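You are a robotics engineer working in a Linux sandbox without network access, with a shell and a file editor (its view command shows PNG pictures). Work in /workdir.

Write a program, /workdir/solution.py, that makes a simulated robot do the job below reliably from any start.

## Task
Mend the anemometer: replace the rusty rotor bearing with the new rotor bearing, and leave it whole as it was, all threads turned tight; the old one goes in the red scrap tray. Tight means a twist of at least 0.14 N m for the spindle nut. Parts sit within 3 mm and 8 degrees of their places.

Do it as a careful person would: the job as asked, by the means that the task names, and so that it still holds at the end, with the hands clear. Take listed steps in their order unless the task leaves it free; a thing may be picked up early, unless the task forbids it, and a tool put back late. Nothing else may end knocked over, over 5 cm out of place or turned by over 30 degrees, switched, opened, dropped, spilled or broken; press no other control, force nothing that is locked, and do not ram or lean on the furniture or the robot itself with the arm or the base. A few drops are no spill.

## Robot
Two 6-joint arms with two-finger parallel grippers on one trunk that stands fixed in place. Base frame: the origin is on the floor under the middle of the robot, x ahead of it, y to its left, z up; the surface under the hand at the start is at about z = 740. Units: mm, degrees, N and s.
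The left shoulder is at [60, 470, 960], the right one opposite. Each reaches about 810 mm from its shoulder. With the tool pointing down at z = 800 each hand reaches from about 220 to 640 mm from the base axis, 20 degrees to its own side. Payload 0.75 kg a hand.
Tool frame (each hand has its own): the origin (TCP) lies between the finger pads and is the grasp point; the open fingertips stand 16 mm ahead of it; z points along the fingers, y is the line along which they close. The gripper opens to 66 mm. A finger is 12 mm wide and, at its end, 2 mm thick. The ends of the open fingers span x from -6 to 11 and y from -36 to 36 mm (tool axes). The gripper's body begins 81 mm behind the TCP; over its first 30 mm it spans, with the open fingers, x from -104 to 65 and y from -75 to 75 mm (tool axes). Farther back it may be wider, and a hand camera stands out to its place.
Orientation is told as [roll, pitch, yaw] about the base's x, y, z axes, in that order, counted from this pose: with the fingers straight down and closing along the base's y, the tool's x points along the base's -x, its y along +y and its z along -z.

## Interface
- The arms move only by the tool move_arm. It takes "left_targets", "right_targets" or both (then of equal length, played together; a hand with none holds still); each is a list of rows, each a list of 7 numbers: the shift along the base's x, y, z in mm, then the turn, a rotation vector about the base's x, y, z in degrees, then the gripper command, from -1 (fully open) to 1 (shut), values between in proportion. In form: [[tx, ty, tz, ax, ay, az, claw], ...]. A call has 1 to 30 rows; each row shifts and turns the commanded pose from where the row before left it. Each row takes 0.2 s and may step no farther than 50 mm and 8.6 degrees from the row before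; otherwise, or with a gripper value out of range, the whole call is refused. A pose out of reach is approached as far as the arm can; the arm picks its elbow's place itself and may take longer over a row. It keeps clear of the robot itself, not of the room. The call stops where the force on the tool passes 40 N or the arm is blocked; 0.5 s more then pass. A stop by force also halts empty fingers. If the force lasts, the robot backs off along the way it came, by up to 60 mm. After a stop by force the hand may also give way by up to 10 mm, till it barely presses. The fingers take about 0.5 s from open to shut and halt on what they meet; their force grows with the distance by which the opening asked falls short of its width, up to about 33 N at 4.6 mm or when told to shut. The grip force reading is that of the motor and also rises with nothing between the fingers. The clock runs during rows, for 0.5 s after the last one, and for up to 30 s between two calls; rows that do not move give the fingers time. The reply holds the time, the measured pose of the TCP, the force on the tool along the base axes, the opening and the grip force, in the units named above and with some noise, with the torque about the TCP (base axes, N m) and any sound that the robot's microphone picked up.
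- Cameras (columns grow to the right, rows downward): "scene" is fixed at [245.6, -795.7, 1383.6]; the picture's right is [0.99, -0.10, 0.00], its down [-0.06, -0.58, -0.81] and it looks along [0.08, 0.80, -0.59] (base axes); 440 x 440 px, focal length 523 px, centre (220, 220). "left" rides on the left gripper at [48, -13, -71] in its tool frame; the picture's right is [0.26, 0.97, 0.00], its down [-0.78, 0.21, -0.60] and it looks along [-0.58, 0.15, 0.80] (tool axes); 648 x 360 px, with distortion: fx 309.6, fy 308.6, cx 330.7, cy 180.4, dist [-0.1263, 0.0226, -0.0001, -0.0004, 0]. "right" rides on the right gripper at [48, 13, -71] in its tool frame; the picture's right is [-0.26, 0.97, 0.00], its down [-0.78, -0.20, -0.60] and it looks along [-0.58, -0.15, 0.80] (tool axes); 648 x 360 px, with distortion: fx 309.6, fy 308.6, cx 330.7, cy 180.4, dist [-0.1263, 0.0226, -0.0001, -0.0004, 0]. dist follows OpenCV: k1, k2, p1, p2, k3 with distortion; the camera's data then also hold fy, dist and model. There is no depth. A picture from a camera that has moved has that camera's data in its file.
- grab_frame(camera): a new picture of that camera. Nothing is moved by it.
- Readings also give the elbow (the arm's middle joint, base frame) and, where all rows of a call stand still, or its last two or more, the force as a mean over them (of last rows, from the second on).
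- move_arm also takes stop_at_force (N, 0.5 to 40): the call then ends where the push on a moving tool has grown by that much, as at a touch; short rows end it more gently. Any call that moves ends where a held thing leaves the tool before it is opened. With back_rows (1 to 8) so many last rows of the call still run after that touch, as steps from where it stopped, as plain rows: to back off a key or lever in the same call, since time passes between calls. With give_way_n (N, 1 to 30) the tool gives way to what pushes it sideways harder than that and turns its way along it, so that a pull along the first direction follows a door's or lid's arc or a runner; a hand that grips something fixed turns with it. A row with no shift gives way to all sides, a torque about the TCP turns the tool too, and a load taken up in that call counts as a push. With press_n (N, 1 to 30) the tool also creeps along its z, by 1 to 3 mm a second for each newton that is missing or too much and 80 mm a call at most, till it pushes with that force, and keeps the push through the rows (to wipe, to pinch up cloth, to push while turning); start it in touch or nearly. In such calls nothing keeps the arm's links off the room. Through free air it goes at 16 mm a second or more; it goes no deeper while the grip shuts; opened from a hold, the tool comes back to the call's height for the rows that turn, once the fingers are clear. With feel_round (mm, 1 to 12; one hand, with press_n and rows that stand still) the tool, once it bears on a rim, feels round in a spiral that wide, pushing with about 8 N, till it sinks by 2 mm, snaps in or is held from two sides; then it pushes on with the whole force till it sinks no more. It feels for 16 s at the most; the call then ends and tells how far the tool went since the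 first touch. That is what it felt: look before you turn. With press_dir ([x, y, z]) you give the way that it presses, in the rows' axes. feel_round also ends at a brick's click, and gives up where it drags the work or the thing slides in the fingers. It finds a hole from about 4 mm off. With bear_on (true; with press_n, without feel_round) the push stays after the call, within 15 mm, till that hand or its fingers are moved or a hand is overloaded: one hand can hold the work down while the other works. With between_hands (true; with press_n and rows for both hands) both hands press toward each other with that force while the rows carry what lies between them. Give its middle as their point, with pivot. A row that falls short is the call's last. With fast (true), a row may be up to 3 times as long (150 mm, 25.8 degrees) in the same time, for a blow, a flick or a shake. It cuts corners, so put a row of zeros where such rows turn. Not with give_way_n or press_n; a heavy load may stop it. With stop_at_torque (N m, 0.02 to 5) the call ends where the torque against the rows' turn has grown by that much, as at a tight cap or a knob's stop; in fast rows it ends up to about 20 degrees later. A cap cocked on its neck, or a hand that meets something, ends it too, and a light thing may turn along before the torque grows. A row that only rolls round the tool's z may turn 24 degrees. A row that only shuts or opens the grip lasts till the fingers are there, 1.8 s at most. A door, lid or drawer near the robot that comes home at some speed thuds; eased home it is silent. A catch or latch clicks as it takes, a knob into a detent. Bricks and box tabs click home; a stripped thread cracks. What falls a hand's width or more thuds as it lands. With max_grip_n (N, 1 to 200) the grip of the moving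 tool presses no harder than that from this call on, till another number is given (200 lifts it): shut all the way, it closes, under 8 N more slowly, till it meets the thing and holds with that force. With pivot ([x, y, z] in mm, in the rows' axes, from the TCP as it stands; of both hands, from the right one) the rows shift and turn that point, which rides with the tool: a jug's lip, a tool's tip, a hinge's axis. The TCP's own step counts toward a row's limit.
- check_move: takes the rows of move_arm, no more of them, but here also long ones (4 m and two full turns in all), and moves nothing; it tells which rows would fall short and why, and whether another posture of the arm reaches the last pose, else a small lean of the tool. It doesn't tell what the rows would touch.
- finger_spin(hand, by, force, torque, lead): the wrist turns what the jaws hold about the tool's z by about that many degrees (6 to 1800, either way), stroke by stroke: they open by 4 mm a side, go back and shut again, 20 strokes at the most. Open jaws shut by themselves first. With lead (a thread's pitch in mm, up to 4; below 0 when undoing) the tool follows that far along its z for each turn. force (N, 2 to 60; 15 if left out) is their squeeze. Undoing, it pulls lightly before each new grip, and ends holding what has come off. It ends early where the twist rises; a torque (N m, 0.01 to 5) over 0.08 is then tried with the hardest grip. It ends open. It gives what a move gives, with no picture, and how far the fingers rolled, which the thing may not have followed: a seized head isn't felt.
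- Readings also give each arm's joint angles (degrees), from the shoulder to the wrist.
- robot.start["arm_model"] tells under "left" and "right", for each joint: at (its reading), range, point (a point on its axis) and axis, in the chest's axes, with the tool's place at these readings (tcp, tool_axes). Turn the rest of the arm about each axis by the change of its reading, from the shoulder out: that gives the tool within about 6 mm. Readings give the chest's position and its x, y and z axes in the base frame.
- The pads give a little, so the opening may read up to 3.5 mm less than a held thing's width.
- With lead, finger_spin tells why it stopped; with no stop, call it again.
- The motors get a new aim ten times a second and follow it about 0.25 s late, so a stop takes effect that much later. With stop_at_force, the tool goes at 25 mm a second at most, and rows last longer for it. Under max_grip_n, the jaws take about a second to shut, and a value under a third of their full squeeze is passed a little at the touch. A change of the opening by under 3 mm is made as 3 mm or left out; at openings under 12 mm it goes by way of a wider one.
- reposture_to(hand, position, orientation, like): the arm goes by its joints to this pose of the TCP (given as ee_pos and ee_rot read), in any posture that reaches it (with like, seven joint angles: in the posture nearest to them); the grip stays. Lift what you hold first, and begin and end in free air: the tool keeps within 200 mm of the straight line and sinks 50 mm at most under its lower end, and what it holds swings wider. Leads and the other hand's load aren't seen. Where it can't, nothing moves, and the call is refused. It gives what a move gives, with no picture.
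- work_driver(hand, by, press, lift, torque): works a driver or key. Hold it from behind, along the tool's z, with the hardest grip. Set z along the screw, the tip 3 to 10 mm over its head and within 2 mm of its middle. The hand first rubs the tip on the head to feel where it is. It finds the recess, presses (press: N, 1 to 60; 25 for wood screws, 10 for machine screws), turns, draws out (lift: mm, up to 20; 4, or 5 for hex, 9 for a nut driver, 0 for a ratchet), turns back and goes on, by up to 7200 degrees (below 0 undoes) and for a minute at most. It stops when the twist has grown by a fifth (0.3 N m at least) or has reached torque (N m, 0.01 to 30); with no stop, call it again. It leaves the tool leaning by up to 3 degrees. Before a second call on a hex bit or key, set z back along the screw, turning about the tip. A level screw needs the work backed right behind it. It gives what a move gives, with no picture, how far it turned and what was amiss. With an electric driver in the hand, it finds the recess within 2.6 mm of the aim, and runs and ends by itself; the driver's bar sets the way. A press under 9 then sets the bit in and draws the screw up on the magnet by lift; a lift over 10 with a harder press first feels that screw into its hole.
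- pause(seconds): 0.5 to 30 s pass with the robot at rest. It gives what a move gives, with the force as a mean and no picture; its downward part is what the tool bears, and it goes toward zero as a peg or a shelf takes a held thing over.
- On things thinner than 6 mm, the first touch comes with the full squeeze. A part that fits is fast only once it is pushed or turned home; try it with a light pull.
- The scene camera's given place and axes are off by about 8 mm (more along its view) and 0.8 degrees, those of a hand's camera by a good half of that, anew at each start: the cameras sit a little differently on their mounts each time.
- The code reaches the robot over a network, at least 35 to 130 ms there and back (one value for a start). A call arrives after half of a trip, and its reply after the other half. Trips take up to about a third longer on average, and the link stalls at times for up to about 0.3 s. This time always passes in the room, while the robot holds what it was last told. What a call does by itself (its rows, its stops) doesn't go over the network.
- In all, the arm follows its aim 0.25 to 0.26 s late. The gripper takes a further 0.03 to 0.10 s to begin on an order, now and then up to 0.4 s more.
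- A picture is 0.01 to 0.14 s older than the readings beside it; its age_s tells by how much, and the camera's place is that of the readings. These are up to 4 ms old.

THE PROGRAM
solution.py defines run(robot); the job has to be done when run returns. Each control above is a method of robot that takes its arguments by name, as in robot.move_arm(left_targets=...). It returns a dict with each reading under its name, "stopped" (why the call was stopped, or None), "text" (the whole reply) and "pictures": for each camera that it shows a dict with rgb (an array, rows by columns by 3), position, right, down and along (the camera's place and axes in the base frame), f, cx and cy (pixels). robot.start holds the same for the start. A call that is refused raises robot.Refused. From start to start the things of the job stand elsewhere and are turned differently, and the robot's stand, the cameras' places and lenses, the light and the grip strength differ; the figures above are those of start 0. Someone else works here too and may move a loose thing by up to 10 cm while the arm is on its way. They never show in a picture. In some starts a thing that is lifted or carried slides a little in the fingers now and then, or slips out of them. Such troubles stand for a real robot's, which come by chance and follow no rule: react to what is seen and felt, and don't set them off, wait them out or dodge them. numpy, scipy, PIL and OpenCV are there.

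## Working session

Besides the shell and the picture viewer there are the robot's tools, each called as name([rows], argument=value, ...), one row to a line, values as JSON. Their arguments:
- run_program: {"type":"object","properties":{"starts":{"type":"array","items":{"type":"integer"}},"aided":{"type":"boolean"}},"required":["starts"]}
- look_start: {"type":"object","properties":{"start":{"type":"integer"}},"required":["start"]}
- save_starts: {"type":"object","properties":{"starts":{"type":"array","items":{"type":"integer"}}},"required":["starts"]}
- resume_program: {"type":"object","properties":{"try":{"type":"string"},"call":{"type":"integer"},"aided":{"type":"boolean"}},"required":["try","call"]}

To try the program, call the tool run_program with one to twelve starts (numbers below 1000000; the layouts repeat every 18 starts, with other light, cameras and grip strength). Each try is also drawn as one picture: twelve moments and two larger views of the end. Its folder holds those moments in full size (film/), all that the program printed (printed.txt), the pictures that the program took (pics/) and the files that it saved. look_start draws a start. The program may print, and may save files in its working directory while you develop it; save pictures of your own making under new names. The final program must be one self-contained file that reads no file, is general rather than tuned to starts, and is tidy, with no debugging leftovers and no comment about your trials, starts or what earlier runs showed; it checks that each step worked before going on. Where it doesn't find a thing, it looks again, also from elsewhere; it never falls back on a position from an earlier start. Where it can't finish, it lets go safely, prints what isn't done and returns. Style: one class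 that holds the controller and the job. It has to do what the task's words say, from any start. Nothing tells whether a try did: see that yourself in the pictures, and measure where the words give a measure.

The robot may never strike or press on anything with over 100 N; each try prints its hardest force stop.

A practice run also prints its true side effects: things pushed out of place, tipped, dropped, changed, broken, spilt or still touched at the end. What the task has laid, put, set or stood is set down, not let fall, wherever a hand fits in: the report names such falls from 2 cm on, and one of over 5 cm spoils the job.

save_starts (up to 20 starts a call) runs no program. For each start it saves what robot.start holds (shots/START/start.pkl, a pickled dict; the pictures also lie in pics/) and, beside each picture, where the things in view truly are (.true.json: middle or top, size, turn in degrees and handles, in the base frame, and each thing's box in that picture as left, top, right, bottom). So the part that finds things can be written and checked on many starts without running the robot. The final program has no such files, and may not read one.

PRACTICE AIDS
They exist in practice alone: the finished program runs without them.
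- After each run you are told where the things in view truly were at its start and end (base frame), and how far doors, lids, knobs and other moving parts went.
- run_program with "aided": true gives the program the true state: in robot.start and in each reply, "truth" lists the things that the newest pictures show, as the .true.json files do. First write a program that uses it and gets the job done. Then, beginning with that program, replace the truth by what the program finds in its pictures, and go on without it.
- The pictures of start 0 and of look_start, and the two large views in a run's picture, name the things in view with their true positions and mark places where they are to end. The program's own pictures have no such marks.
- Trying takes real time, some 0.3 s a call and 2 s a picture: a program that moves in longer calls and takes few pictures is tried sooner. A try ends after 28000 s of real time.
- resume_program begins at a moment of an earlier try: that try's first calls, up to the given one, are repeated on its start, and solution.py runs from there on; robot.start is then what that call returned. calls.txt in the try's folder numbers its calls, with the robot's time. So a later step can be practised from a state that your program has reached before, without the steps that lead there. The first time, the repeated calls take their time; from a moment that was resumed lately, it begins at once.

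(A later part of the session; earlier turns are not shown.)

View /workdir/pics/m.png

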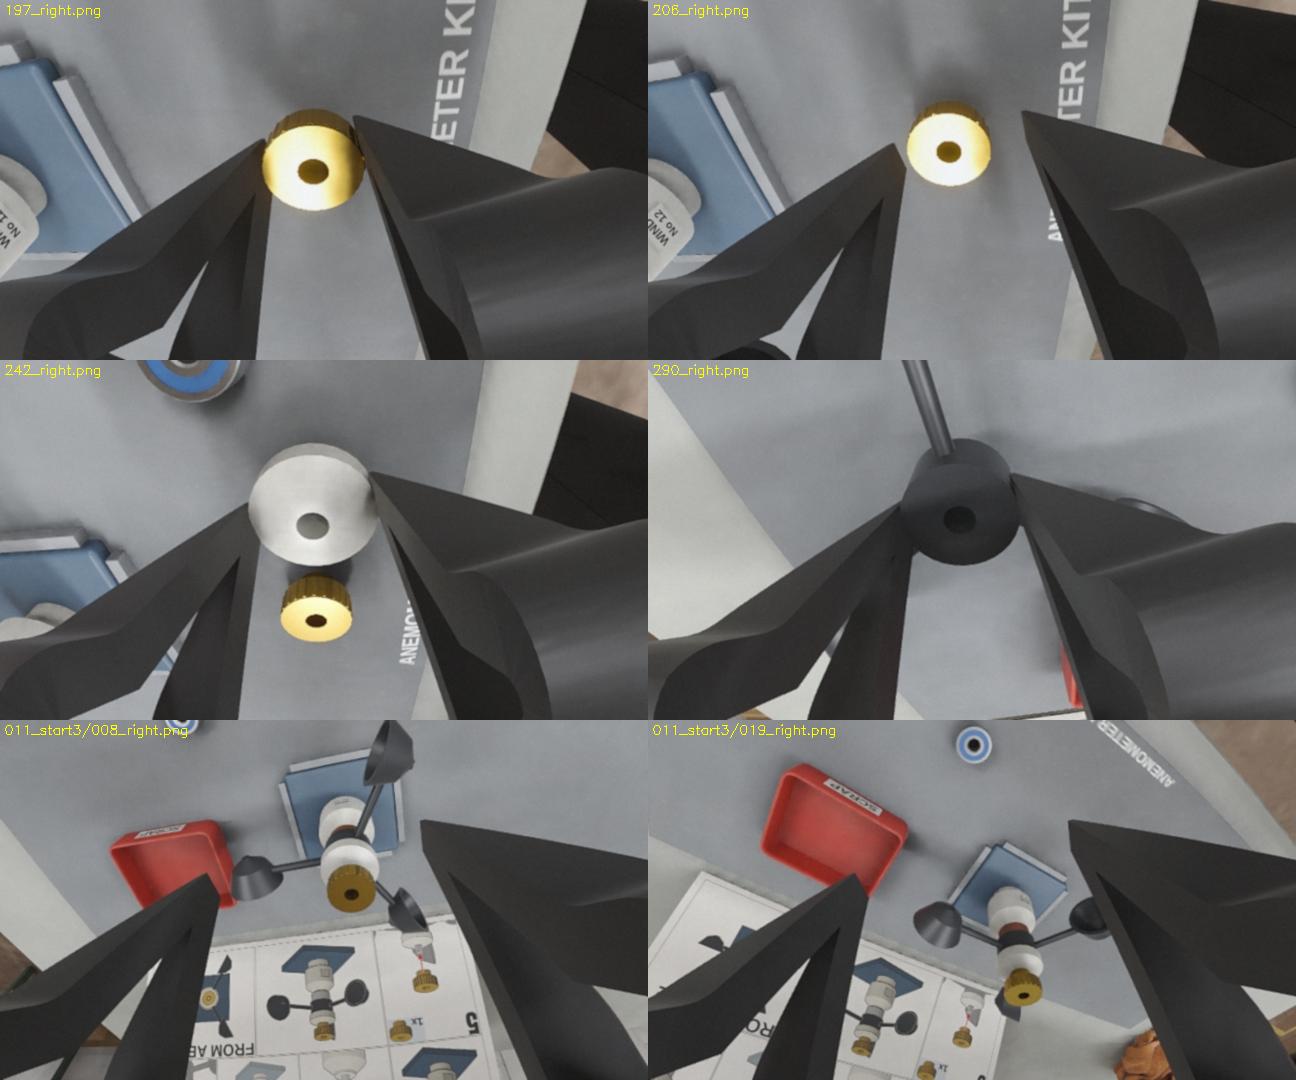

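```bash
cd /workdir/dev; ls -la; cat mk.sh; cat p1_geometry.py; cat p2_shapes.py
```

```text
total 944
drwxr-xr-x 2 agent agent   4096 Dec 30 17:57 .
drwxr-xr-x 8 agent agent   4096 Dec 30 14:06 ..
-rw-r--r-- 1 agent agent   1902 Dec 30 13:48 base.py
-rw-r--r-- 1 agent agent  33443 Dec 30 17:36 core.py
-rwxr-xr-x 1 agent agent    180 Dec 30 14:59 dbg.sh
-rw-r--r-- 1 agent agent   1006 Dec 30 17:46 dims.pkl
-rw-r--r-- 1 agent agent    798 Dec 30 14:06 e1.py
-rw-r--r-- 1 agent agent    655 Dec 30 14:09 e2.py
-rw-r--r-- 1 agent agent    732 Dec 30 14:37 e3.py
-rw-r--r-- 1 agent agent    616 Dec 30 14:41 e4.py
-rw-r--r-- 1 agent agent   1796 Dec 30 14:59 e5.py
-rw-r--r-- 1 agent agent    311 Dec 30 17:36 e6.py
-rw-r--r-- 1 agent agent   1246 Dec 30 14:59 ex.py
-rw-r--r-- 1 agent agent 338546 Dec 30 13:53 fit1.pkl
-rw-r--r-- 1 agent agent 366382 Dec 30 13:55 fit2.pkl
-rw-r--r-- 1 agent agent  11352 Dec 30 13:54 geo.py
-rw-r--r-- 1 agent agent  29684 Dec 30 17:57 lay.pkl
-rwxr-xr-x 1 agent agent    229 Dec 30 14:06 mk.sh
-rw-r--r-- 1 agent agent    834 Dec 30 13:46 mont.py
-rw-r--r-- 1 agent agent   1731 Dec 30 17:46 off.py
-rw-r--r-- 1 agent agent   4398 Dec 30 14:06 p1_geometry.py
-rw-r--r-- 1 agent agent   8311 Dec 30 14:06 p2_shapes.py
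-rw-r--r-- 1 agent agent   8837 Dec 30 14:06 p3_vision.py
-rw-r--r-- 1 agent agent  11897 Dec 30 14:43 p4_job.py
-rw-r--r-- 1 agent agent   2488 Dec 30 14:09 rec.py
-rw-r--r-- 1 agent agent    295 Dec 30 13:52 t1.py
-rw-r--r-- 1 agent agent    824 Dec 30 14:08 t10.py
-rw-r--r-- 1 agent agent    873 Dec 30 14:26 t11.py
-rw-r--r-- 1 agent agent   1147 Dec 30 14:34 t12.py
-rw-r--r-- 1 agent agent   1363 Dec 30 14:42 t13.py
-rw-r--r-- 1 agent agent   2267 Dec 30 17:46 t14.py
-rw-r--r-- 1 agent agent   2359 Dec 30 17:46 t15.py
-rw-r--r-- 1 agent agent    710 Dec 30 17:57 t16.py
-rw-r--r-- 1 agent agent   1722 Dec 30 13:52 t2.py
-rw-r--r-- 1 agent agent    751 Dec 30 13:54 t3.py
-rw-r--r-- 1 agent agent   2174 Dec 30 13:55 t4.py
-rw-r--r-- 1 agent agent   1149 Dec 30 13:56 t5.py
-rw-r--r-- 1 agent agent    624 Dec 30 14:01 t6.py
-rw-r--r-- 1 agent agent    332 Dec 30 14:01 t7.py
-rw-r--r-- 1 agent agent   2792 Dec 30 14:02 t8.py
-rw-r--r-- 1 agent agent    329 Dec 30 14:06 t9.py
#!/bin/bash
cd /workdir/dev; cat p1_geometry.py p2_shapes.py p3_vision.py p4_job.py > core.py
if [ -n "$1" ]; then cat core.py rec.py "$@" > ../solution.py; else cp core.py ../solution.py; fi
python3 -m py_compile ../solution.py
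"""Mend the anemometer: change its rusty rotor bearing for the new one.

The working arm calibrates itself on the anemometer, whose shape is known. Every part is then
found by fitting its outline to the hand camera's pictures, on the board and in the fingers.
Lengths are in mm; poses are 4 x 4 matrices.
"""
from collections import namedtuple
from types import SimpleNamespace

import cv2
import numpy as np
from scipy.optimize import least_squares
from scipy.spatial.transform import Rotation

# ---------------------------------------------------------------------------------------------
# Poses
# ---------------------------------------------------------------------------------------------

UP = np.array([0.0, 0.0, 1.0])
FINGERS_DOWN = np.diag([-1.0, 1.0, -1.0])
DEG = np.pi / 180


def frame(rotation=None, place=None):
    pose = np.eye(4)
    if rotation is not None:
        pose[:3, :3] = rotation
    if place is not None:
        pose[:3, 3] = place
    return pose


def inverse(pose):
    return frame(pose[:3, :3].T, -pose[:3, :3].T @ pose[:3, 3])


def apply(pose, points):
    return np.asarray(points, float) @ pose[:3, :3].T + pose[:3, 3]


def turn(vector):
    return Rotation.from_rotvec(vector).as_matrix()


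def spin(degrees):
    return turn(UP * degrees * DEG)


def twist(step):
    """The pose made of a shift and a rotation vector."""
    return frame(turn(step[3:]), step[:3])


def offset(goal, pose):
    """Shift and rotation vector, in the common frame's axes, that lead from pose to goal."""
    return np.r_[goal[:3, 3] - pose[:3, 3], Rotation.from_matrix(goal[:3, :3] @ pose[:3, :3].T).as_rotvec()]


def shifted(pose, shift):
    return frame(pose[:3, :3], pose[:3, 3] + shift)


def squared_up(matrix):
    u, _, v = np.linalg.svd(np.asarray(matrix, float))
    return u @ v


def unit(vectors):
    vectors = np.asarray(vectors, float)
    return vectors / np.maximum(np.linalg.norm(vectors, axis=-1, keepdims=True), 1e-9)


def angle(a, b):
    return np.degrees(np.arccos(np.clip(unit(a) @ unit(b), -1, 1)))


def bearing_of(vector):
    return np.degrees(np.arctan2(vector[1], vector[0]))


def wrap(degrees, period=360):
    return (degrees + period / 2) % period - period / 2


def tool_pose(place, yaw, lean=0.0):
    """Fingers down, the camera facing along yaw; lean swings the fingertips that way too."""
    return frame(spin(yaw) @ turn([0, -lean * DEG, 0]) @ FINGERS_DOWN, place)


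def beliefs(shift, rotation):
    """Information matrix for these spreads of the place (mm) and the rotation (degrees)."""
    spread = np.r_[np.broadcast_to(shift, 3), np.broadcast_to(rotation, 3) * DEG]
    return np.diag(spread ** -2.0)


# ---------------------------------------------------------------------------------------------
# Arm kinematics
# ---------------------------------------------------------------------------------------------

JOINTS = [0, 1, 3, 4, 5, 6]


def arm_chain(start, hand):
    model = start["arm_model"][hand]
    chest = frame(squared_up(np.transpose(start["chest axes"])), start["chest position"])
    return SimpleNamespace(
        rest=np.radians(model["at"])[JOINTS],
        limits=np.radians(model["range"])[JOINTS],
        points=apply(chest, model["point"])[JOINTS],
        axes=unit(np.array(model["axis"])[JOINTS] @ chest[:3, :3].T),
        tool=chest @ frame(squared_up(np.transpose(model["tool_axes"])), model["tcp"]),
    )


def forward(chain, joints):
    """The tool's pose and its Jacobian."""
    pose, points, axes = np.eye(4), [], []
    for point, axis, rotation in zip(chain.points, chain.axes, turn(chain.axes * (joints - chain.rest)[:, None])):
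        points.append(apply(pose, point))
        axes.append(pose[:3, :3] @ axis)
        pose = pose @ frame(rotation, point - rotation @ point)
    pose = pose @ chain.tool
    return pose, np.vstack([np.cross(axes, pose[:3, 3] - np.array(points)).T, np.transpose(axes)])


def solve_joints(chain, goal, joints):
    """Joint angles near the given ones that reach the goal, or None."""
    for _ in range(25):
        pose, jacobian = forward(chain, joints)
        error = offset(goal, pose)
        if np.linalg.norm(error[:3]) < 0.01 and np.linalg.norm(error[3:]) < 1e-4:
            return joints
        step = np.linalg.lstsq(jacobian, error, rcond=None)[0]
        joints = joints + step * min(1, 0.5 / np.abs(step).max())
    return None


# ---------------------------------------------------------------------------------------------
# Shapes, each in its own frame: the origin is the middle of the underside
# ---------------------------------------------------------------------------------------------

Cone = namedtuple("Cone", "a b radius_a radius_b stuff rims")
Slab = namedtuple("Slab", "low high stuff")

# Brightness, how much it varies with the light, and warmth (red less blue).
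STUFFS = {
    "board": (120, 25, 0), "plate": (100, 15, -40), "rail": (160, 20, 0), "white": (190, 20, 5),
    "black": (55, 15, 0), "hole": (40, 15, 0), "brass": (110, 60, 100), "rust": (70, 25, 60),
    "steel": (130, 70, 0), "seal": (110, 40, -70),
}


def ring(low, high, radius, stuff, top_radius=None, rims=(True, True)):
    return Cone(UP * low, UP * high, radius, top_radius or radius, stuff, rims)


def disc(height, radius, stuff):
    return ring(height - 0.02, height, radius, stuff, rims=(False, True))


def rotor_shape():
    solids = [ring(0, 20, 16.5, "black")]
    for k in range(3):
        root, joint, mouth, waist, tip = [
            spin(120 * k) @ [x, y, 10] for x, y in ((10, 0), (52, 0), (70.1, 8.9), (70.1, -6.7), (70.1, -13.7))
        ]
        solids += [Cone(root, joint, 2.8, 2.8, "black", (False, False)),
                   Cone(mouth, waist, 20.4, 13.1, "black", (True, True)),
                   Cone(waist, tip, 13.1, 2.4, "black", (False, True))]
    return solids


def body_shape():
    solids = [Slab(np.array([-45, -45, 0]), np.array([45, 45, 8.9]), "plate")]
    for near, far in ((45.3, 51), (-51, -45.3)):
        solids += [Slab(np.array([near, -37.6, 0]), np.array([far, 37.6, 8.35]), "rail"),
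                   Slab(np.array([-37.6, near, 0]), np.array([37.6, far, 8.35]), "rail")]
    return solids + [ring(8.9, 24.3, 14.7, "white"), ring(24.3, 50.3, 21.7, "white"),
                     ring(50.3, 62, 21.7, "white", 10, (False, True)), ring(62, 121, 3.5, "steel")]


SHAPES = {
    "body": body_shape(),
    "rusty bearing": [ring(0, 14, 13.2, "rust")],
    "new bearing": [ring(0, 14, 13.2, "steel"), disc(14.02, 11, "seal"), disc(14.04, 6.5, "steel"),
                    disc(14.06, 4.2, "hole")],
    "rotor": rotor_shape(),
    "cowl": [ring(0, 8.7, 18.9, "white"), ring(8.7, 14, 18.9, "white", 10, (False, True))],
    "nut": [ring(0, 9.3, 7.9, "brass"), ring(9.3, 20, 13.7, "brass"), disc(20.02, 4, "hole")],
}
SEATS = {"rusty bearing": 62, "new bearing": 62, "rotor": 76, "cowl": 96, "nut": 110}
SPINDLE_TOP = 121
BOARD_HEIGHT = 750
FINGERTIP = 16.4
FULL_OPENING = 66


def moved(solids, pose):
    return [s._replace(a=apply(pose, s.a), b=apply(pose, s.b)) for s in solids]


def first_hit(solid, eye, rays):
    """Distance along each ray to the solid; infinite where it misses."""
    with np.errstate(all="ignore"):
        if isinstance(solid, Slab):
            a, b = (solid.low - eye) / rays, (solid.high - eye) / rays
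            enter, leave = np.minimum(a, b).max(1), np.maximum(a, b).min(1)
            return np.where((enter < leave) & (enter > 0), enter, np.inf)
        length = np.linalg.norm(solid.b - solid.a)
        axis = (solid.b - solid.a) / length
        eye_along, ray_along = (eye - solid.a) @ axis, rays @ axis
        eye_across, ray_across = eye - solid.a - eye_along * axis, rays - ray_along[:, None] * axis
        slope = (solid.radius_b - solid.radius_a) / length
        radius = solid.radius_a + slope * eye_along
        a = (ray_across ** 2).sum(1) - (slope * ray_along) ** 2
        b = ray_across @ eye_across - radius * slope * ray_along
        root = np.sqrt(b * b - a * (eye_across @ eye_across - radius ** 2))
        best = np.full(len(rays), np.inf)
        for t in ((-b - root) / a, (-b + root) / a):
            along = eye_along + t * ray_along
            best = np.where((along >= 0) & (along <= length) & (t > 0) & (t < best), t, best)
        for along, radius in ((0, solid.radius_a), (length, solid.radius_b)):
            t = (along - eye_along) / ray_along
            inside = ((eye_across + t[:, None] * ray_across) ** 2).sum(1) <= radius ** 2
            best = np.where(inside & (t > 0) & (t < best), t, best)
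        return best


def segment(a, b, step):
    count = max(2, int(np.linalg.norm(b - a) / step + 0.37))
    return a + (b - a) * ((np.arange(count) + 0.5) / count)[:, None], np.tile(unit(b - a), (count, 1))


def cross_axes(axis):
    first = unit(np.cross(axis, [1, 0, 0] if abs(axis[0]) < 0.8 else [0, 1, 0]))
    return first, np.cross(axis, first)


def contours(solid, eye, step):
    """Points and directions along the solid's rims and, as seen from the eye, its flanks."""
    if isinstance(solid, Slab):
        (x0, y0, _), (x1, y1, z) = solid.low, solid.high
        corners = np.array([[x0, y0, z], [x1, y0, z], [x1, y1, z], [x0, y1, z]], float)
        return [segment(corners[k - 1], corners[k], step) for k in range(4)]
    length = np.linalg.norm(solid.b - solid.a)
    axis = (solid.b - solid.a) / length
    u, v = cross_axes(axis)
    lines = []
    for middle, radius, shown in zip((solid.a, solid.b), (solid.radius_a, solid.radius_b), solid.rims):
        if shown:
            t = np.linspace(0, 2 * np.pi, max(12, int(6.3 * radius / step + 0.37)), endpoint=False)[:, None]
            lines.append((middle + radius * (np.cos(t) * u + np.sin(t) * v), np.cos(t) * v - np.sin(t) * u))
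    sight = eye - solid.a
    radius = solid.radius_a + (solid.radius_b - solid.radius_a) / length * (sight @ axis)
    cosine = radius / max(np.hypot(sight @ u, sight @ v), 1e-6)
    if length > 1 and abs(cosine) < 1:
        for side in (-1, 1):
            t = np.arctan2(sight @ v, sight @ u) + side * np.arccos(cosine)
            out = np.cos(t) * u + np.sin(t) * v
            lines.append(segment(solid.a + solid.radius_a * out, solid.b + solid.radius_b * out, step))
    return lines


def visible_edges(solids, eye, step):
    """Edge points that the eye sees, with the change of brightness and warmth across each."""
    lines = [line for solid in solids for line in contours(solid, eye, step)]
    points, tangents = (np.vstack(column) for column in zip(*lines))
    distance = np.linalg.norm(points - eye, axis=1)
    rays = (points - eye) / distance[:, None]
    across = np.cross(rays, tangents)
    slant, across = np.linalg.norm(across, axis=1), unit(across)
    looks = np.array([STUFFS[solid.stuff] for solid in solids] + [STUFFS["board"]], float)
    both = np.vstack([rays + 5e-4 * across, rays - 5e-4 * across])
    hits = np.array([first_hit(solid, eye, both) for solid in solids])
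    depths = hits.min(0).reshape(2, -1)
    ahead, behind = looks[np.where(np.isfinite(depths), hits.argmin(0).reshape(2, -1), -1)]
    change = ahead - behind
    sure = np.abs(change[:, 0]) >= ahead[:, 1] + behind[:, 1]
    contrast = np.stack([np.sign(change[:, 0]) * sure, np.sign(change[:, 2]) * (np.abs(change[:, 2]) > 20)], 1)
    seen = (depths.max(0) > distance - 0.6) & (depths.min(0) > distance - 3) & (slant > 0.2) & change.any(1)
    return SimpleNamespace(points=points[seen], tangents=tangents[seen], across=across[seen],
                           contrast=contrast[seen], index=np.flatnonzero(seen))


def finger_lines(opening, side, length):
    """Ends of a finger's outer edge, its tip and its inner edge, in the tool frame."""
    near, far = (np.array([x, side * opening / 2, FINGERTIP]) for x in (8.0, -1.8))
    outer = near + [0, side * 2.05, 0]
    return [(outer + length * np.array([0.203, side * 0.432, -1]), outer), (near, far),
            (far, far + length * np.array([-0.352, side * 0.097, -1]))]


def finger_edges(opening):
    points, tangents, across = [], [], []
    for side in (-1, 1):
        inside = np.array([3, side * (opening / 2 + 3), 0])
        for a, b in finger_lines(opening, side, 26):
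            along, direction = segment(a + unit(b - a), b - unit(b - a), 1.0)
            points.append(along)
            tangents.append(direction)
            across.append(unit(along - inside))
    points, tangents, across = np.vstack(points), np.vstack(tangents), np.vstack(across)
    return SimpleNamespace(points=points, tangents=tangents, across=across,
                           contrast=np.tile([1.0, 0.0], (len(points), 1)), index=np.arange(len(points)))
```

```bash
cd /workdir/dev; cat p3_vision.py; cat p4_job.py
```

```text
# ---------------------------------------------------------------------------------------------
# Pictures
# ---------------------------------------------------------------------------------------------


def make_view(picture):
    """A picture as brightness and warmth, balanced so that its grey parts are a middle grey."""
    rgb = np.asarray(picture["rgb"], np.float32)
    bright = rgb.mean(2)
    grey = (np.ptp(rgb, axis=2) < 0.25 * bright) & (bright > np.percentile(bright, 45))
    rgb = rgb * (125 / np.median(rgb[grey] if grey.any() else rgb.reshape(-1, 3) + 1, axis=0))
    axes = np.transpose([picture["right"], picture["down"], picture["along"]])
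    return SimpleNamespace(
        rgb=rgb, tones=np.dstack([rgb.mean(2), rgb[..., 0] - rgb[..., 2]]),
        focal=np.array([picture["f"], picture.get("fy", picture["f"])]),
        centre=np.array([picture["cx"], picture["cy"]]),
        distortion=np.array(picture.get("dist", np.zeros(5)), float),
        pose=frame(squared_up(axes), picture["position"]), hidden=np.zeros(bright.shape, np.uint8),
    )


def project(view, points):
    """Pixels of points in the camera's frame."""
    flat = points[..., :2] / np.maximum(points[..., 2:], 1.0)
    x, y = flat[..., :1], flat[..., 1:]
    r2 = np.minimum(x * x + y * y, 2.5)
    k1, k2, p1, p2, k3 = view.distortion
    skew = np.concatenate([2 * p1 * x * y + p2 * (r2 + 2 * x * x), p1 * (r2 + 2 * y * y) + 2 * p2 * x * y], -1)
    return (flat * (1 + r2 * (k1 + r2 * (k2 + r2 * k3))) + skew) * view.focal + view.centre


def pixels_of(view, points):
    """Pixels of points in the base frame."""
    return project(view, apply(inverse(view.pose), points))


def rays_of(view, pixels):
    """Directions in the base frame in which these pixels look."""
    pixels = np.asarray(pixels, float)
    rays = np.concatenate([(pixels - view.centre) / view.focal, np.ones_like(pixels[..., :1])], -1)
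    for _ in range(12):
        rays[..., :2] += (pixels - project(view, rays)) / view.focal
    return unit(rays @ view.pose[:3, :3].T)


def at_height(view, pixels, height):
    rays, eye = rays_of(view, pixels), view.pose[:3, 3]
    return eye + rays * (height - eye[2]) / np.minimum(rays[..., 2:], -1e-3)


def sample(image, pixels):
    grid = np.float32(pixels).reshape(len(pixels), -1, 2)
    values = cv2.remap(image, grid, None, cv2.INTER_LINEAR, borderMode=cv2.BORDER_REPLICATE)
    return values.reshape(pixels.shape[:-1] + image.shape[2:])


def in_sight(view, pixels):
    rows, columns = view.hidden.shape
    u, v = np.moveaxis(np.clip(pixels, -1, 10000).astype(int), -1, 0)
    inside = (u > 3) & (u < columns - 4) & (v > 3) & (v < rows - 4)
    return inside & (view.hidden[np.clip(v, 0, rows - 1), np.clip(u, 0, columns - 1)] == 0)


def hide(view, points, margin=3):
    """Leave out of all fits what lies behind the hull of these points of the base frame."""
    hull = cv2.convexHull(np.int32(np.clip(pixels_of(view, points), -3000, 3000)))
    cv2.fillConvexPoly(view.hidden, hull, 1)
    cv2.polylines(view.hidden, [hull], True, 1, 2 * margin)


def without(view, solids):
    """The same view with these solids of the base frame left out."""
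    view = SimpleNamespace(**{**vars(view), "hidden": view.hidden.copy()})
    for solid in solids:
        lines = contours(solid._replace(rims=(True, True)), view.pose[:3, 3], 4)
        hide(view, np.vstack([points for points, _ in lines]))
    return view


def lay_out(view, edges, pose):
    """Where the edges of a thing at this pose fall in the picture, and their normals there."""
    pixels = pixels_of(view, apply(pose, edges.points))
    along = unit(pixels_of(view, apply(pose, edges.points + 0.1 * edges.tangents)) - pixels)
    normals = np.stack([-along[:, 1], along[:, 0]], 1)
    ahead = pixels_of(view, apply(pose, edges.points + 0.1 * edges.across)) - pixels
    return pixels, along, normals * np.sign((ahead * normals).sum(1))[:, None]


def edge_strength(slopes, contrast):
    """How well slopes of brightness and warmth match the contrast that is expected."""
    bright, warm = contrast[..., 0], contrast[..., 1]
    unsigned = np.where(warm == 0, 1.0, 0.4) * np.abs(slopes[..., 0])
    return np.where(bright == 0, unsigned, bright * slopes[..., 0]) + warm * slopes[..., 1]


def nearest_edges(view, pixels, along, normals, contrast, reach):
    """How far along each normal the picture's edge lies, and whether there is one."""
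    steps = np.arange(-reach - 1, reach + 1.01, 0.5)
    line = pixels[:, None] + steps[None, :, None] * normals[:, None]
    tones = np.mean([sample(view.tones, line + k * along[:, None]) for k in (-1, 0, 1)], axis=0)
    strength = edge_strength(tones[:, 2:] - tones[:, :-2], contrast[:, None])
    before, here, after, steps = strength[:, :-2], strength[:, 1:-1], strength[:, 2:], steps[2:-2]
    peak = (here >= before) & (here > after) & (here > 5)
    merit = np.where(peak, np.sqrt(np.abs(here)) * np.exp(-0.5 * (steps / reach) ** 2), 0)
    best = (np.arange(len(pixels)), merit.argmax(1))
    bend = np.minimum(before[best] - 2 * here[best] + after[best], -1e-6)
    return steps[best[1]] + 0.25 * np.clip((before[best] - after[best]) / bend, -1, 1), peak[best]


def edges_for(view, shape, pose, step):
    """A shape is a list of solids, or edges that are the same from everywhere."""
    if isinstance(shape, list):
        return visible_edges(shape, apply(inverse(pose), view.pose[:3, 3]), step)
    return shape


def fit(view, shape, pose, prior, reaches=(6, 4, 3, 2, 2), expected=None):
    """Move the shape from this pose till its edges lie on the picture's.

    The prior is the information about the expected pose, in the thing's own axes. The result
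    holds the pose, the share of edge points that met an edge, the share that was in sight, and
    the information that the picture gave.
    """
    expected = pose if expected is None else expected
    result = SimpleNamespace(pose=pose, match=0.0, shown=0.0, information=np.zeros((6, 6)))
    for reach in reaches:
        edges = edges_for(view, shape, pose, 1.5 if isinstance(shape, list) and len(shape) > 6 else 0.8)
        pixels, along, normals = lay_out(view, edges, pose)
        shown = in_sight(view, pixels)
        if shown.sum() < 15:
            return result
        pixels, along, normals, points = pixels[shown], along[shown], normals[shown], edges.points[shown]
        distance, found = nearest_edges(view, pixels, along, normals, edges.contrast[shown], reach)
        nudges = np.diag([1e-2] * 3 + [1e-4] * 3)
        jacobian = np.transpose([
            ((pixels_of(view, apply(pose @ twist(nudge), points)) - pixels) * normals).sum(1) / nudge.max()
            for nudge in nudges])
        pull, step = prior @ offset(inverse(pose) @ expected, np.eye(4)), np.zeros(6)
        for _ in range(6):
            residual = distance - jacobian @ step
            weight = found / (1 + (4 * residual / reach) ** 2) / reach
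            information = jacobian.T @ (jacobian * weight[:, None])
            step = np.linalg.solve(information + prior, jacobian.T @ (weight * distance) + pull)
        pose = pose @ twist(step)
    close = found & (np.abs(distance - jacobian @ step) < 0.8)
    return SimpleNamespace(pose=pose, match=close.mean(), shown=shown.mean(), information=information)


def likely_poses(view, shape, poses, radius, step, count=3):
    """Slide the shape level from each of the poses; gives the places that match the edges best."""
    eye = view.pose[:3, 3]
    blur = max(1.0, 0.45 * step * view.focal[0] / np.linalg.norm(poses[0][:3, 3] - eye))
    smooth = cv2.GaussianBlur(view.tones, (0, 0), blur)
    slopes = np.dstack([cv2.Sobel(smooth, -1, 1, 0), cv2.Sobel(smooth, -1, 0, 1)]) * (blur / 8)
    tiles = int(np.ceil(radius / 40))
    half = radius / tiles
    middles = (np.arange(tiles) * 2 + 1) * half - radius
    line = np.arange(-half, half + step / 2, step)
    slides = np.stack(np.meshgrid(line, line, [0.0]), -1).reshape(-1, 3)
    found = []
    for pose in (shifted(pose, [x, y, 0]) for pose in poses for x in middles for y in middles):
        edges = edges_for(view, shape, pose, 5.0 if isinstance(shape, list) and len(shape) > 6 else 2.5)
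        _, _, normals = lay_out(view, edges, pose)
        pixels = pixels_of(view, apply(pose, edges.points) + slides[:, None])
        shown = in_sight(view, pixels)
        if shown.any():
            slope = sample(slopes, pixels)
            strength = edge_strength(slope[..., :2] * normals[:, :1] + slope[..., 2:] * normals[:, 1:], edges.contrast)
            merit = (np.clip(strength, -10, 10) * shown).sum(1) / np.maximum(shown.sum(1), 0.6 * len(normals))
            found.append((merit.max(), shifted(pose, slides[merit.argmax()])))
    return [pose for _, pose in sorted(found, key=lambda entry: -entry[0])[:count]]


# ---------------------------------------------------------------------------------------------
# The controller and the job
# ---------------------------------------------------------------------------------------------


class Mender:
    """Drives one arm through the repair while the other waits aside."""

    def __init__(self, robot):
        self.robot = robot
        self.reply = robot.start
        self.claws = {"left": -1.0, "right": -1.0}
        self.body = None
        self.stack = ["rusty bearing", "rotor", "cowl", "nut"]
        self.rotor_yaw = 0.0
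        self.use("right")

    # -- readings -----------------------------------------------------------------------------

    def use(self, hand):
        """Work with this hand from now on; it is not calibrated yet."""
        start = self.robot.start
        self.hand = hand
        self.side = 1 if hand == "left" else -1
        self.chain = arm_chain(start, hand)
        self.shoulder = self.chain.points[1]
        self.errors = np.zeros(6)
        self.aim = self.read_pose(self.reply)
        self.given_mount = inverse(self.read_pose(start)) @ make_view(start["pictures"][hand]).pose
        self.mount = self.given_mount

    def read(self, name):
        return self.reply[f"{self.hand}_{name}"]

    def read_pose(self, reply):
        rotation = Rotation.from_euler("xyz", reply[self.hand + "_ee_rot"], degrees=True).as_matrix()
        return frame(rotation @ FINGERS_DOWN, reply[self.hand + "_ee_pos"])

    def joints(self):
        """The motors' angles, made finer by the reading of the tool's pose."""
        coarse = np.radians(self.read("joint angles"))[JOINTS]
        pose, jacobian = forward(self.chain, coarse)
        weights = np.r_[[10.0] * 3, [25 / DEG] * 3]
        rows = np.vstack([jacobian * weights[:, None], np.eye(6) * 5 / DEG])
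        miss = np.r_[offset(self.read_pose(self.reply), pose) * weights, np.zeros(6)]
        return coarse + np.linalg.lstsq(rows, miss, rcond=None)[0]

    def tool(self):
        """Where the tool truly is."""
        return forward(self.chain, self.joints() + self.errors)[0]

    # -- motion -------------------------------------------------------------------------------

    def call(self, name, **arguments):
        self.reply = getattr(self.robot, name)(**arguments)
        return self.reply

    def play(self, steps, **options):
        """Send shifts and rotation vectors as rows; False if the robot stopped them."""
        rows = [[*map(float, step[:3]), *map(float, np.degrees(step[3:])), self.claws[self.hand]] for step in steps]
        for first in range(0, len(rows), 30):
            if self.call("move_arm", **{self.hand + "_targets": rows[first:first + 30]}, **options)["stopped"]:
                self.aim = self.read_pose(self.reply)
                return False
            for step in steps[first:first + 30]:
                self.aim = frame(turn(step[3:]) @ self.aim[:3, :3], self.aim[:3, 3] + step[:3])
        return True

    def swing_to(self, goal):
        """Go by the joints, in free air; afterwards the commanded pose is known exactly."""
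        joints = self.joints_for(goal)
        self.aim = forward(self.chain, joints)[0]
        angles = Rotation.from_matrix(self.aim[:3, :3] @ FINGERS_DOWN).as_euler("xyz", degrees=True)
        self.call("reposture_to", hand=self.hand, position=self.aim[:3, 3].tolist(), orientation=angles.tolist(),
                  like=np.insert(np.degrees(joints), 2, 0).tolist())

    def roll(self, degrees, pace=20, rise=0.0, **options):
        """Turn the last joint alone; positive is anticlockwise from above."""
        count = int(np.ceil(abs(degrees) / pace))
        step = np.r_[UP * rise, -self.aim[:3, 2] * degrees * DEG] / count
        return self.play([step] * count + [np.zeros(6)] * 2, **options)

    def set_opening(self, opening, **options):
        self.claws[self.hand] = float(np.clip(1 - 2 * opening / FULL_OPENING, -1, 1))
        self.play([np.zeros(6)] * 2, **options)

    def joints_for(self, goal, near=None):
        """The motors' angles at which the tool truly stands at the goal; None if out of reach."""
        if near is None:
            direction = bearing_of(goal[:3, 3] - self.shoulder)
            roll = wrap(direction - bearing_of(-goal[:3, 0]))
            near = np.radians([-self.side * direction, 25, 70, 0, 85, -self.side * roll])
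        joints = solve_joints(self.chain, goal, near)
        if joints is None:
            return None
        joints = joints - self.errors
        low, high = self.chain.limits.T
        margin = np.radians([5, 3, 12, 5, 3, 5])
        return joints if (joints > low + margin).all() and (joints < high - 3 * DEG).all() else None

    def steps_to(self, joints, goal, pace):
        """Rows that take the tool straight to the goal, and the joints there."""
        start = forward(self.chain, joints + self.errors)[0]
        way = offset(goal, start)
        count = int(max(1, np.ceil(np.linalg.norm(way[:3]) / pace), np.ceil(np.linalg.norm(way[3:]) / (7 * DEG))))
        steps = []
        for share in np.arange(1, count + 1) / count:
            pose = frame(turn(way[3:] * share) @ start[:3, :3], start[:3, 3] + way[:3] * share)
            solved = solve_joints(self.chain, pose, joints + self.errors)
            if solved is None:
                raise RuntimeError("a place is out of the arm's reach")
            aim = solved - self.errors
            steps.append(offset(forward(self.chain, aim)[0], forward(self.chain, joints)[0]))
            joints = aim
        return steps, joints

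    def go(self, *goals, pace=25, rest=0, **options):
        """Move through the goals in straight lines."""
        joints, steps = self.joints(), []
        for goal in goals:
            more, joints = self.steps_to(joints, goal, pace)
            steps += more
        return self.play(steps + [np.zeros(6)] * rest, **options)

    def miss(self, goal, point=np.zeros(3)):
        """What a point of the tool lacks of its place in the goal, and the tool of its orientation."""
        pose = self.tool()
        return np.r_[apply(goal, point) - apply(pose, point), offset(goal, pose)[3:]]

    def settle(self, goal, point=np.zeros(3), across=0.6, height=1.5, tilt=0.6, tries=12):
        """Bring a point of the tool to its place in the goal against the joints' friction."""
        for _ in range(tries):
            miss = self.miss(goal, point)
            off = [np.hypot(*miss[:2]) / across, abs(miss[2]) / height, np.hypot(*miss[3:5]) / (tilt * DEG),
                   abs(miss[5]) / (3 * DEG)]
            if max(off) < 1:
                return True
            gains = np.where(np.array(off) > 0.5, 0.85, 0.0)[[0, 0, 1, 2, 2, 3]]
            pose = self.tool()
            rotation = turn((miss * gains)[3:]) @ pose[:3, :3]
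            self.go(frame(rotation, apply(pose, point) + (miss * gains)[:3] - rotation @ point), pace=8, rest=1)
        return False

    # -- looking ------------------------------------------------------------------------------

    def look(self):
        """A picture from the working hand, with the camera's true pose and the fingers hidden."""
        self.call("pause", seconds=0.5)
        view = make_view(self.robot.grab_frame(camera=self.hand)["pictures"][self.hand])
        view.joints, view.opening = self.joints(), self.read("gripper_width")
        return self.placed(view)

    def placed(self, view):
        view.tool = forward(self.chain, view.joints + self.errors)[0]
        view.pose = view.tool @ self.mount
        view.hidden[:] = 0
        for side in (-1, 1):
            hide(view, apply(view.tool, np.vstack(finger_lines(view.opening, side, 70))), 5)
        return view

    def assembly(self):
        """The body with the parts that are on it, in the body's frame."""
        solids = list(SHAPES["body"])
        for name in self.stack:
            solids += moved(SHAPES[name], frame(spin(self.rotor_yaw), UP * SEATS[name]))
        return solids

    def fit_fingers(self, view):
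        """The tool's pose in the camera's frame, from the outline of the fingers."""
        view = SimpleNamespace(**{**vars(view), "hidden": np.zeros_like(view.hidden)})
        edges, prior = finger_edges(view.opening), beliefs(6, 0.6)
        guesses = likely_poses(view, edges, [shifted(view.tool, UP * z) for z in range(-12, 13, 3)], 12, 1.0, 2)
        best = max((fit(view, edges, pose, prior, expected=view.tool) for pose in guesses), key=lambda f: f.match)
        best.pose = inverse(view.pose) @ best.pose
        return best

    def adjust(self, sightings, fingers):
        """Find the joints' errors, the camera's mount and the body's pose that explain the sightings."""
        body, mount = self.body, self.given_mount

        def weighed(seen, pose):
            scale = np.linalg.cholesky(seen.information + beliefs(50, 30)).T
            return scale @ offset(inverse(seen.pose) @ pose, np.eye(4))

        def misses(x):
            camera, thing = mount @ twist(x[6:12]), body @ twist(x[12:])
            rows = [weighed(seen, inverse(forward(self.chain, seen.joints + x[:6])[0] @ camera) @ thing)
                    for seen in sightings]
            rows += [weighed(seen, inverse(camera)) for seen in fingers]
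            lean = thing[:2, 2] / (0.1 * DEG)
            return np.r_[np.concatenate(rows) / 2, x[:12] / spread[:12], lean]

        spread = np.r_[0.01 * DEG, [2 * DEG] * 5, [5] * 3, [0.6 * DEG] * 3, [20] * 3, [3 * DEG] * 3]
        start = np.r_[self.errors, offset(inverse(mount) @ self.mount, np.eye(4)), np.zeros(6)]
        x = least_squares(misses, start, x_scale=spread, loss="soft_l1", f_scale=2, max_nfev=30).x
        self.errors, self.mount, self.body = x[:6], mount @ twist(x[6:12]), body @ twist(x[12:])
        return misses(x)

    def viewpoint(self, target, yaw, height, back):
        """A reachable pose from which the camera faces the target along yaw, or None."""
        place = target + spin(yaw) @ [-back, 0, 0] + UP * height
        for nearer in range(0, 81, 10):
            pose = tool_pose(place + nearer * unit((self.shoulder - place) * [1, 1, 0]), yaw)
            if self.joints_for(pose) is not None:
                return pose
        return None

    def calibrate(self):
        """Look at the anemometer from several sides and learn the arm's errors from it."""
        outward = bearing_of(self.body[:3, 3] - self.shoulder)
        sightings, fingers = [], []
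        for swing, height, back in ((0, 230, 90), (-45, 210, 60), (-70, 180, 10), (-15, 175, 15), (0, 190, 150),
                                    (45, 200, 70), (70, 180, 15), (20, 175, 40)):
            (self.go if sightings else self.swing_to)(self.viewpoint(self.body[:3, 3], outward + swing, height, back))
            view = self.look()
            seen = self.fit_fingers(view)
            if seen.match > 0.75:
                fingers.append(seen)
            if not sightings:
                self.mount = inverse(seen.pose)
                view = self.placed(view)
            guesses = likely_poses(view, self.assembly(), [self.body], 36 if len(sightings) < 3 else 10, 3)
            found = fit(view, self.assembly(), guesses[0], beliefs(15, 5), (10, 8, 6, 4, 3, 2, 2))
            L("cal", swing, round(seen.match, 2), round(found.match, 2), round(found.shown, 2), (offset(found.pose, self.body) * [1, 1, 1, 57, 57, 57]).round(1))
            if found.match > 0.7:
                sightings.append(SimpleNamespace(pose=inverse(view.pose) @ found.pose, joints=view.joints,
                                                 information=found.information))
                r = self.adjust(sightings, fingers)
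        L("res", r.std(), np.degrees(self.errors).round(2), (offset(inverse(self.given_mount) @ self.mount, np.eye(4)) * [1, 1, 1, 57, 57, 57]).round(2), self.body[:3, 3].round(1))
```

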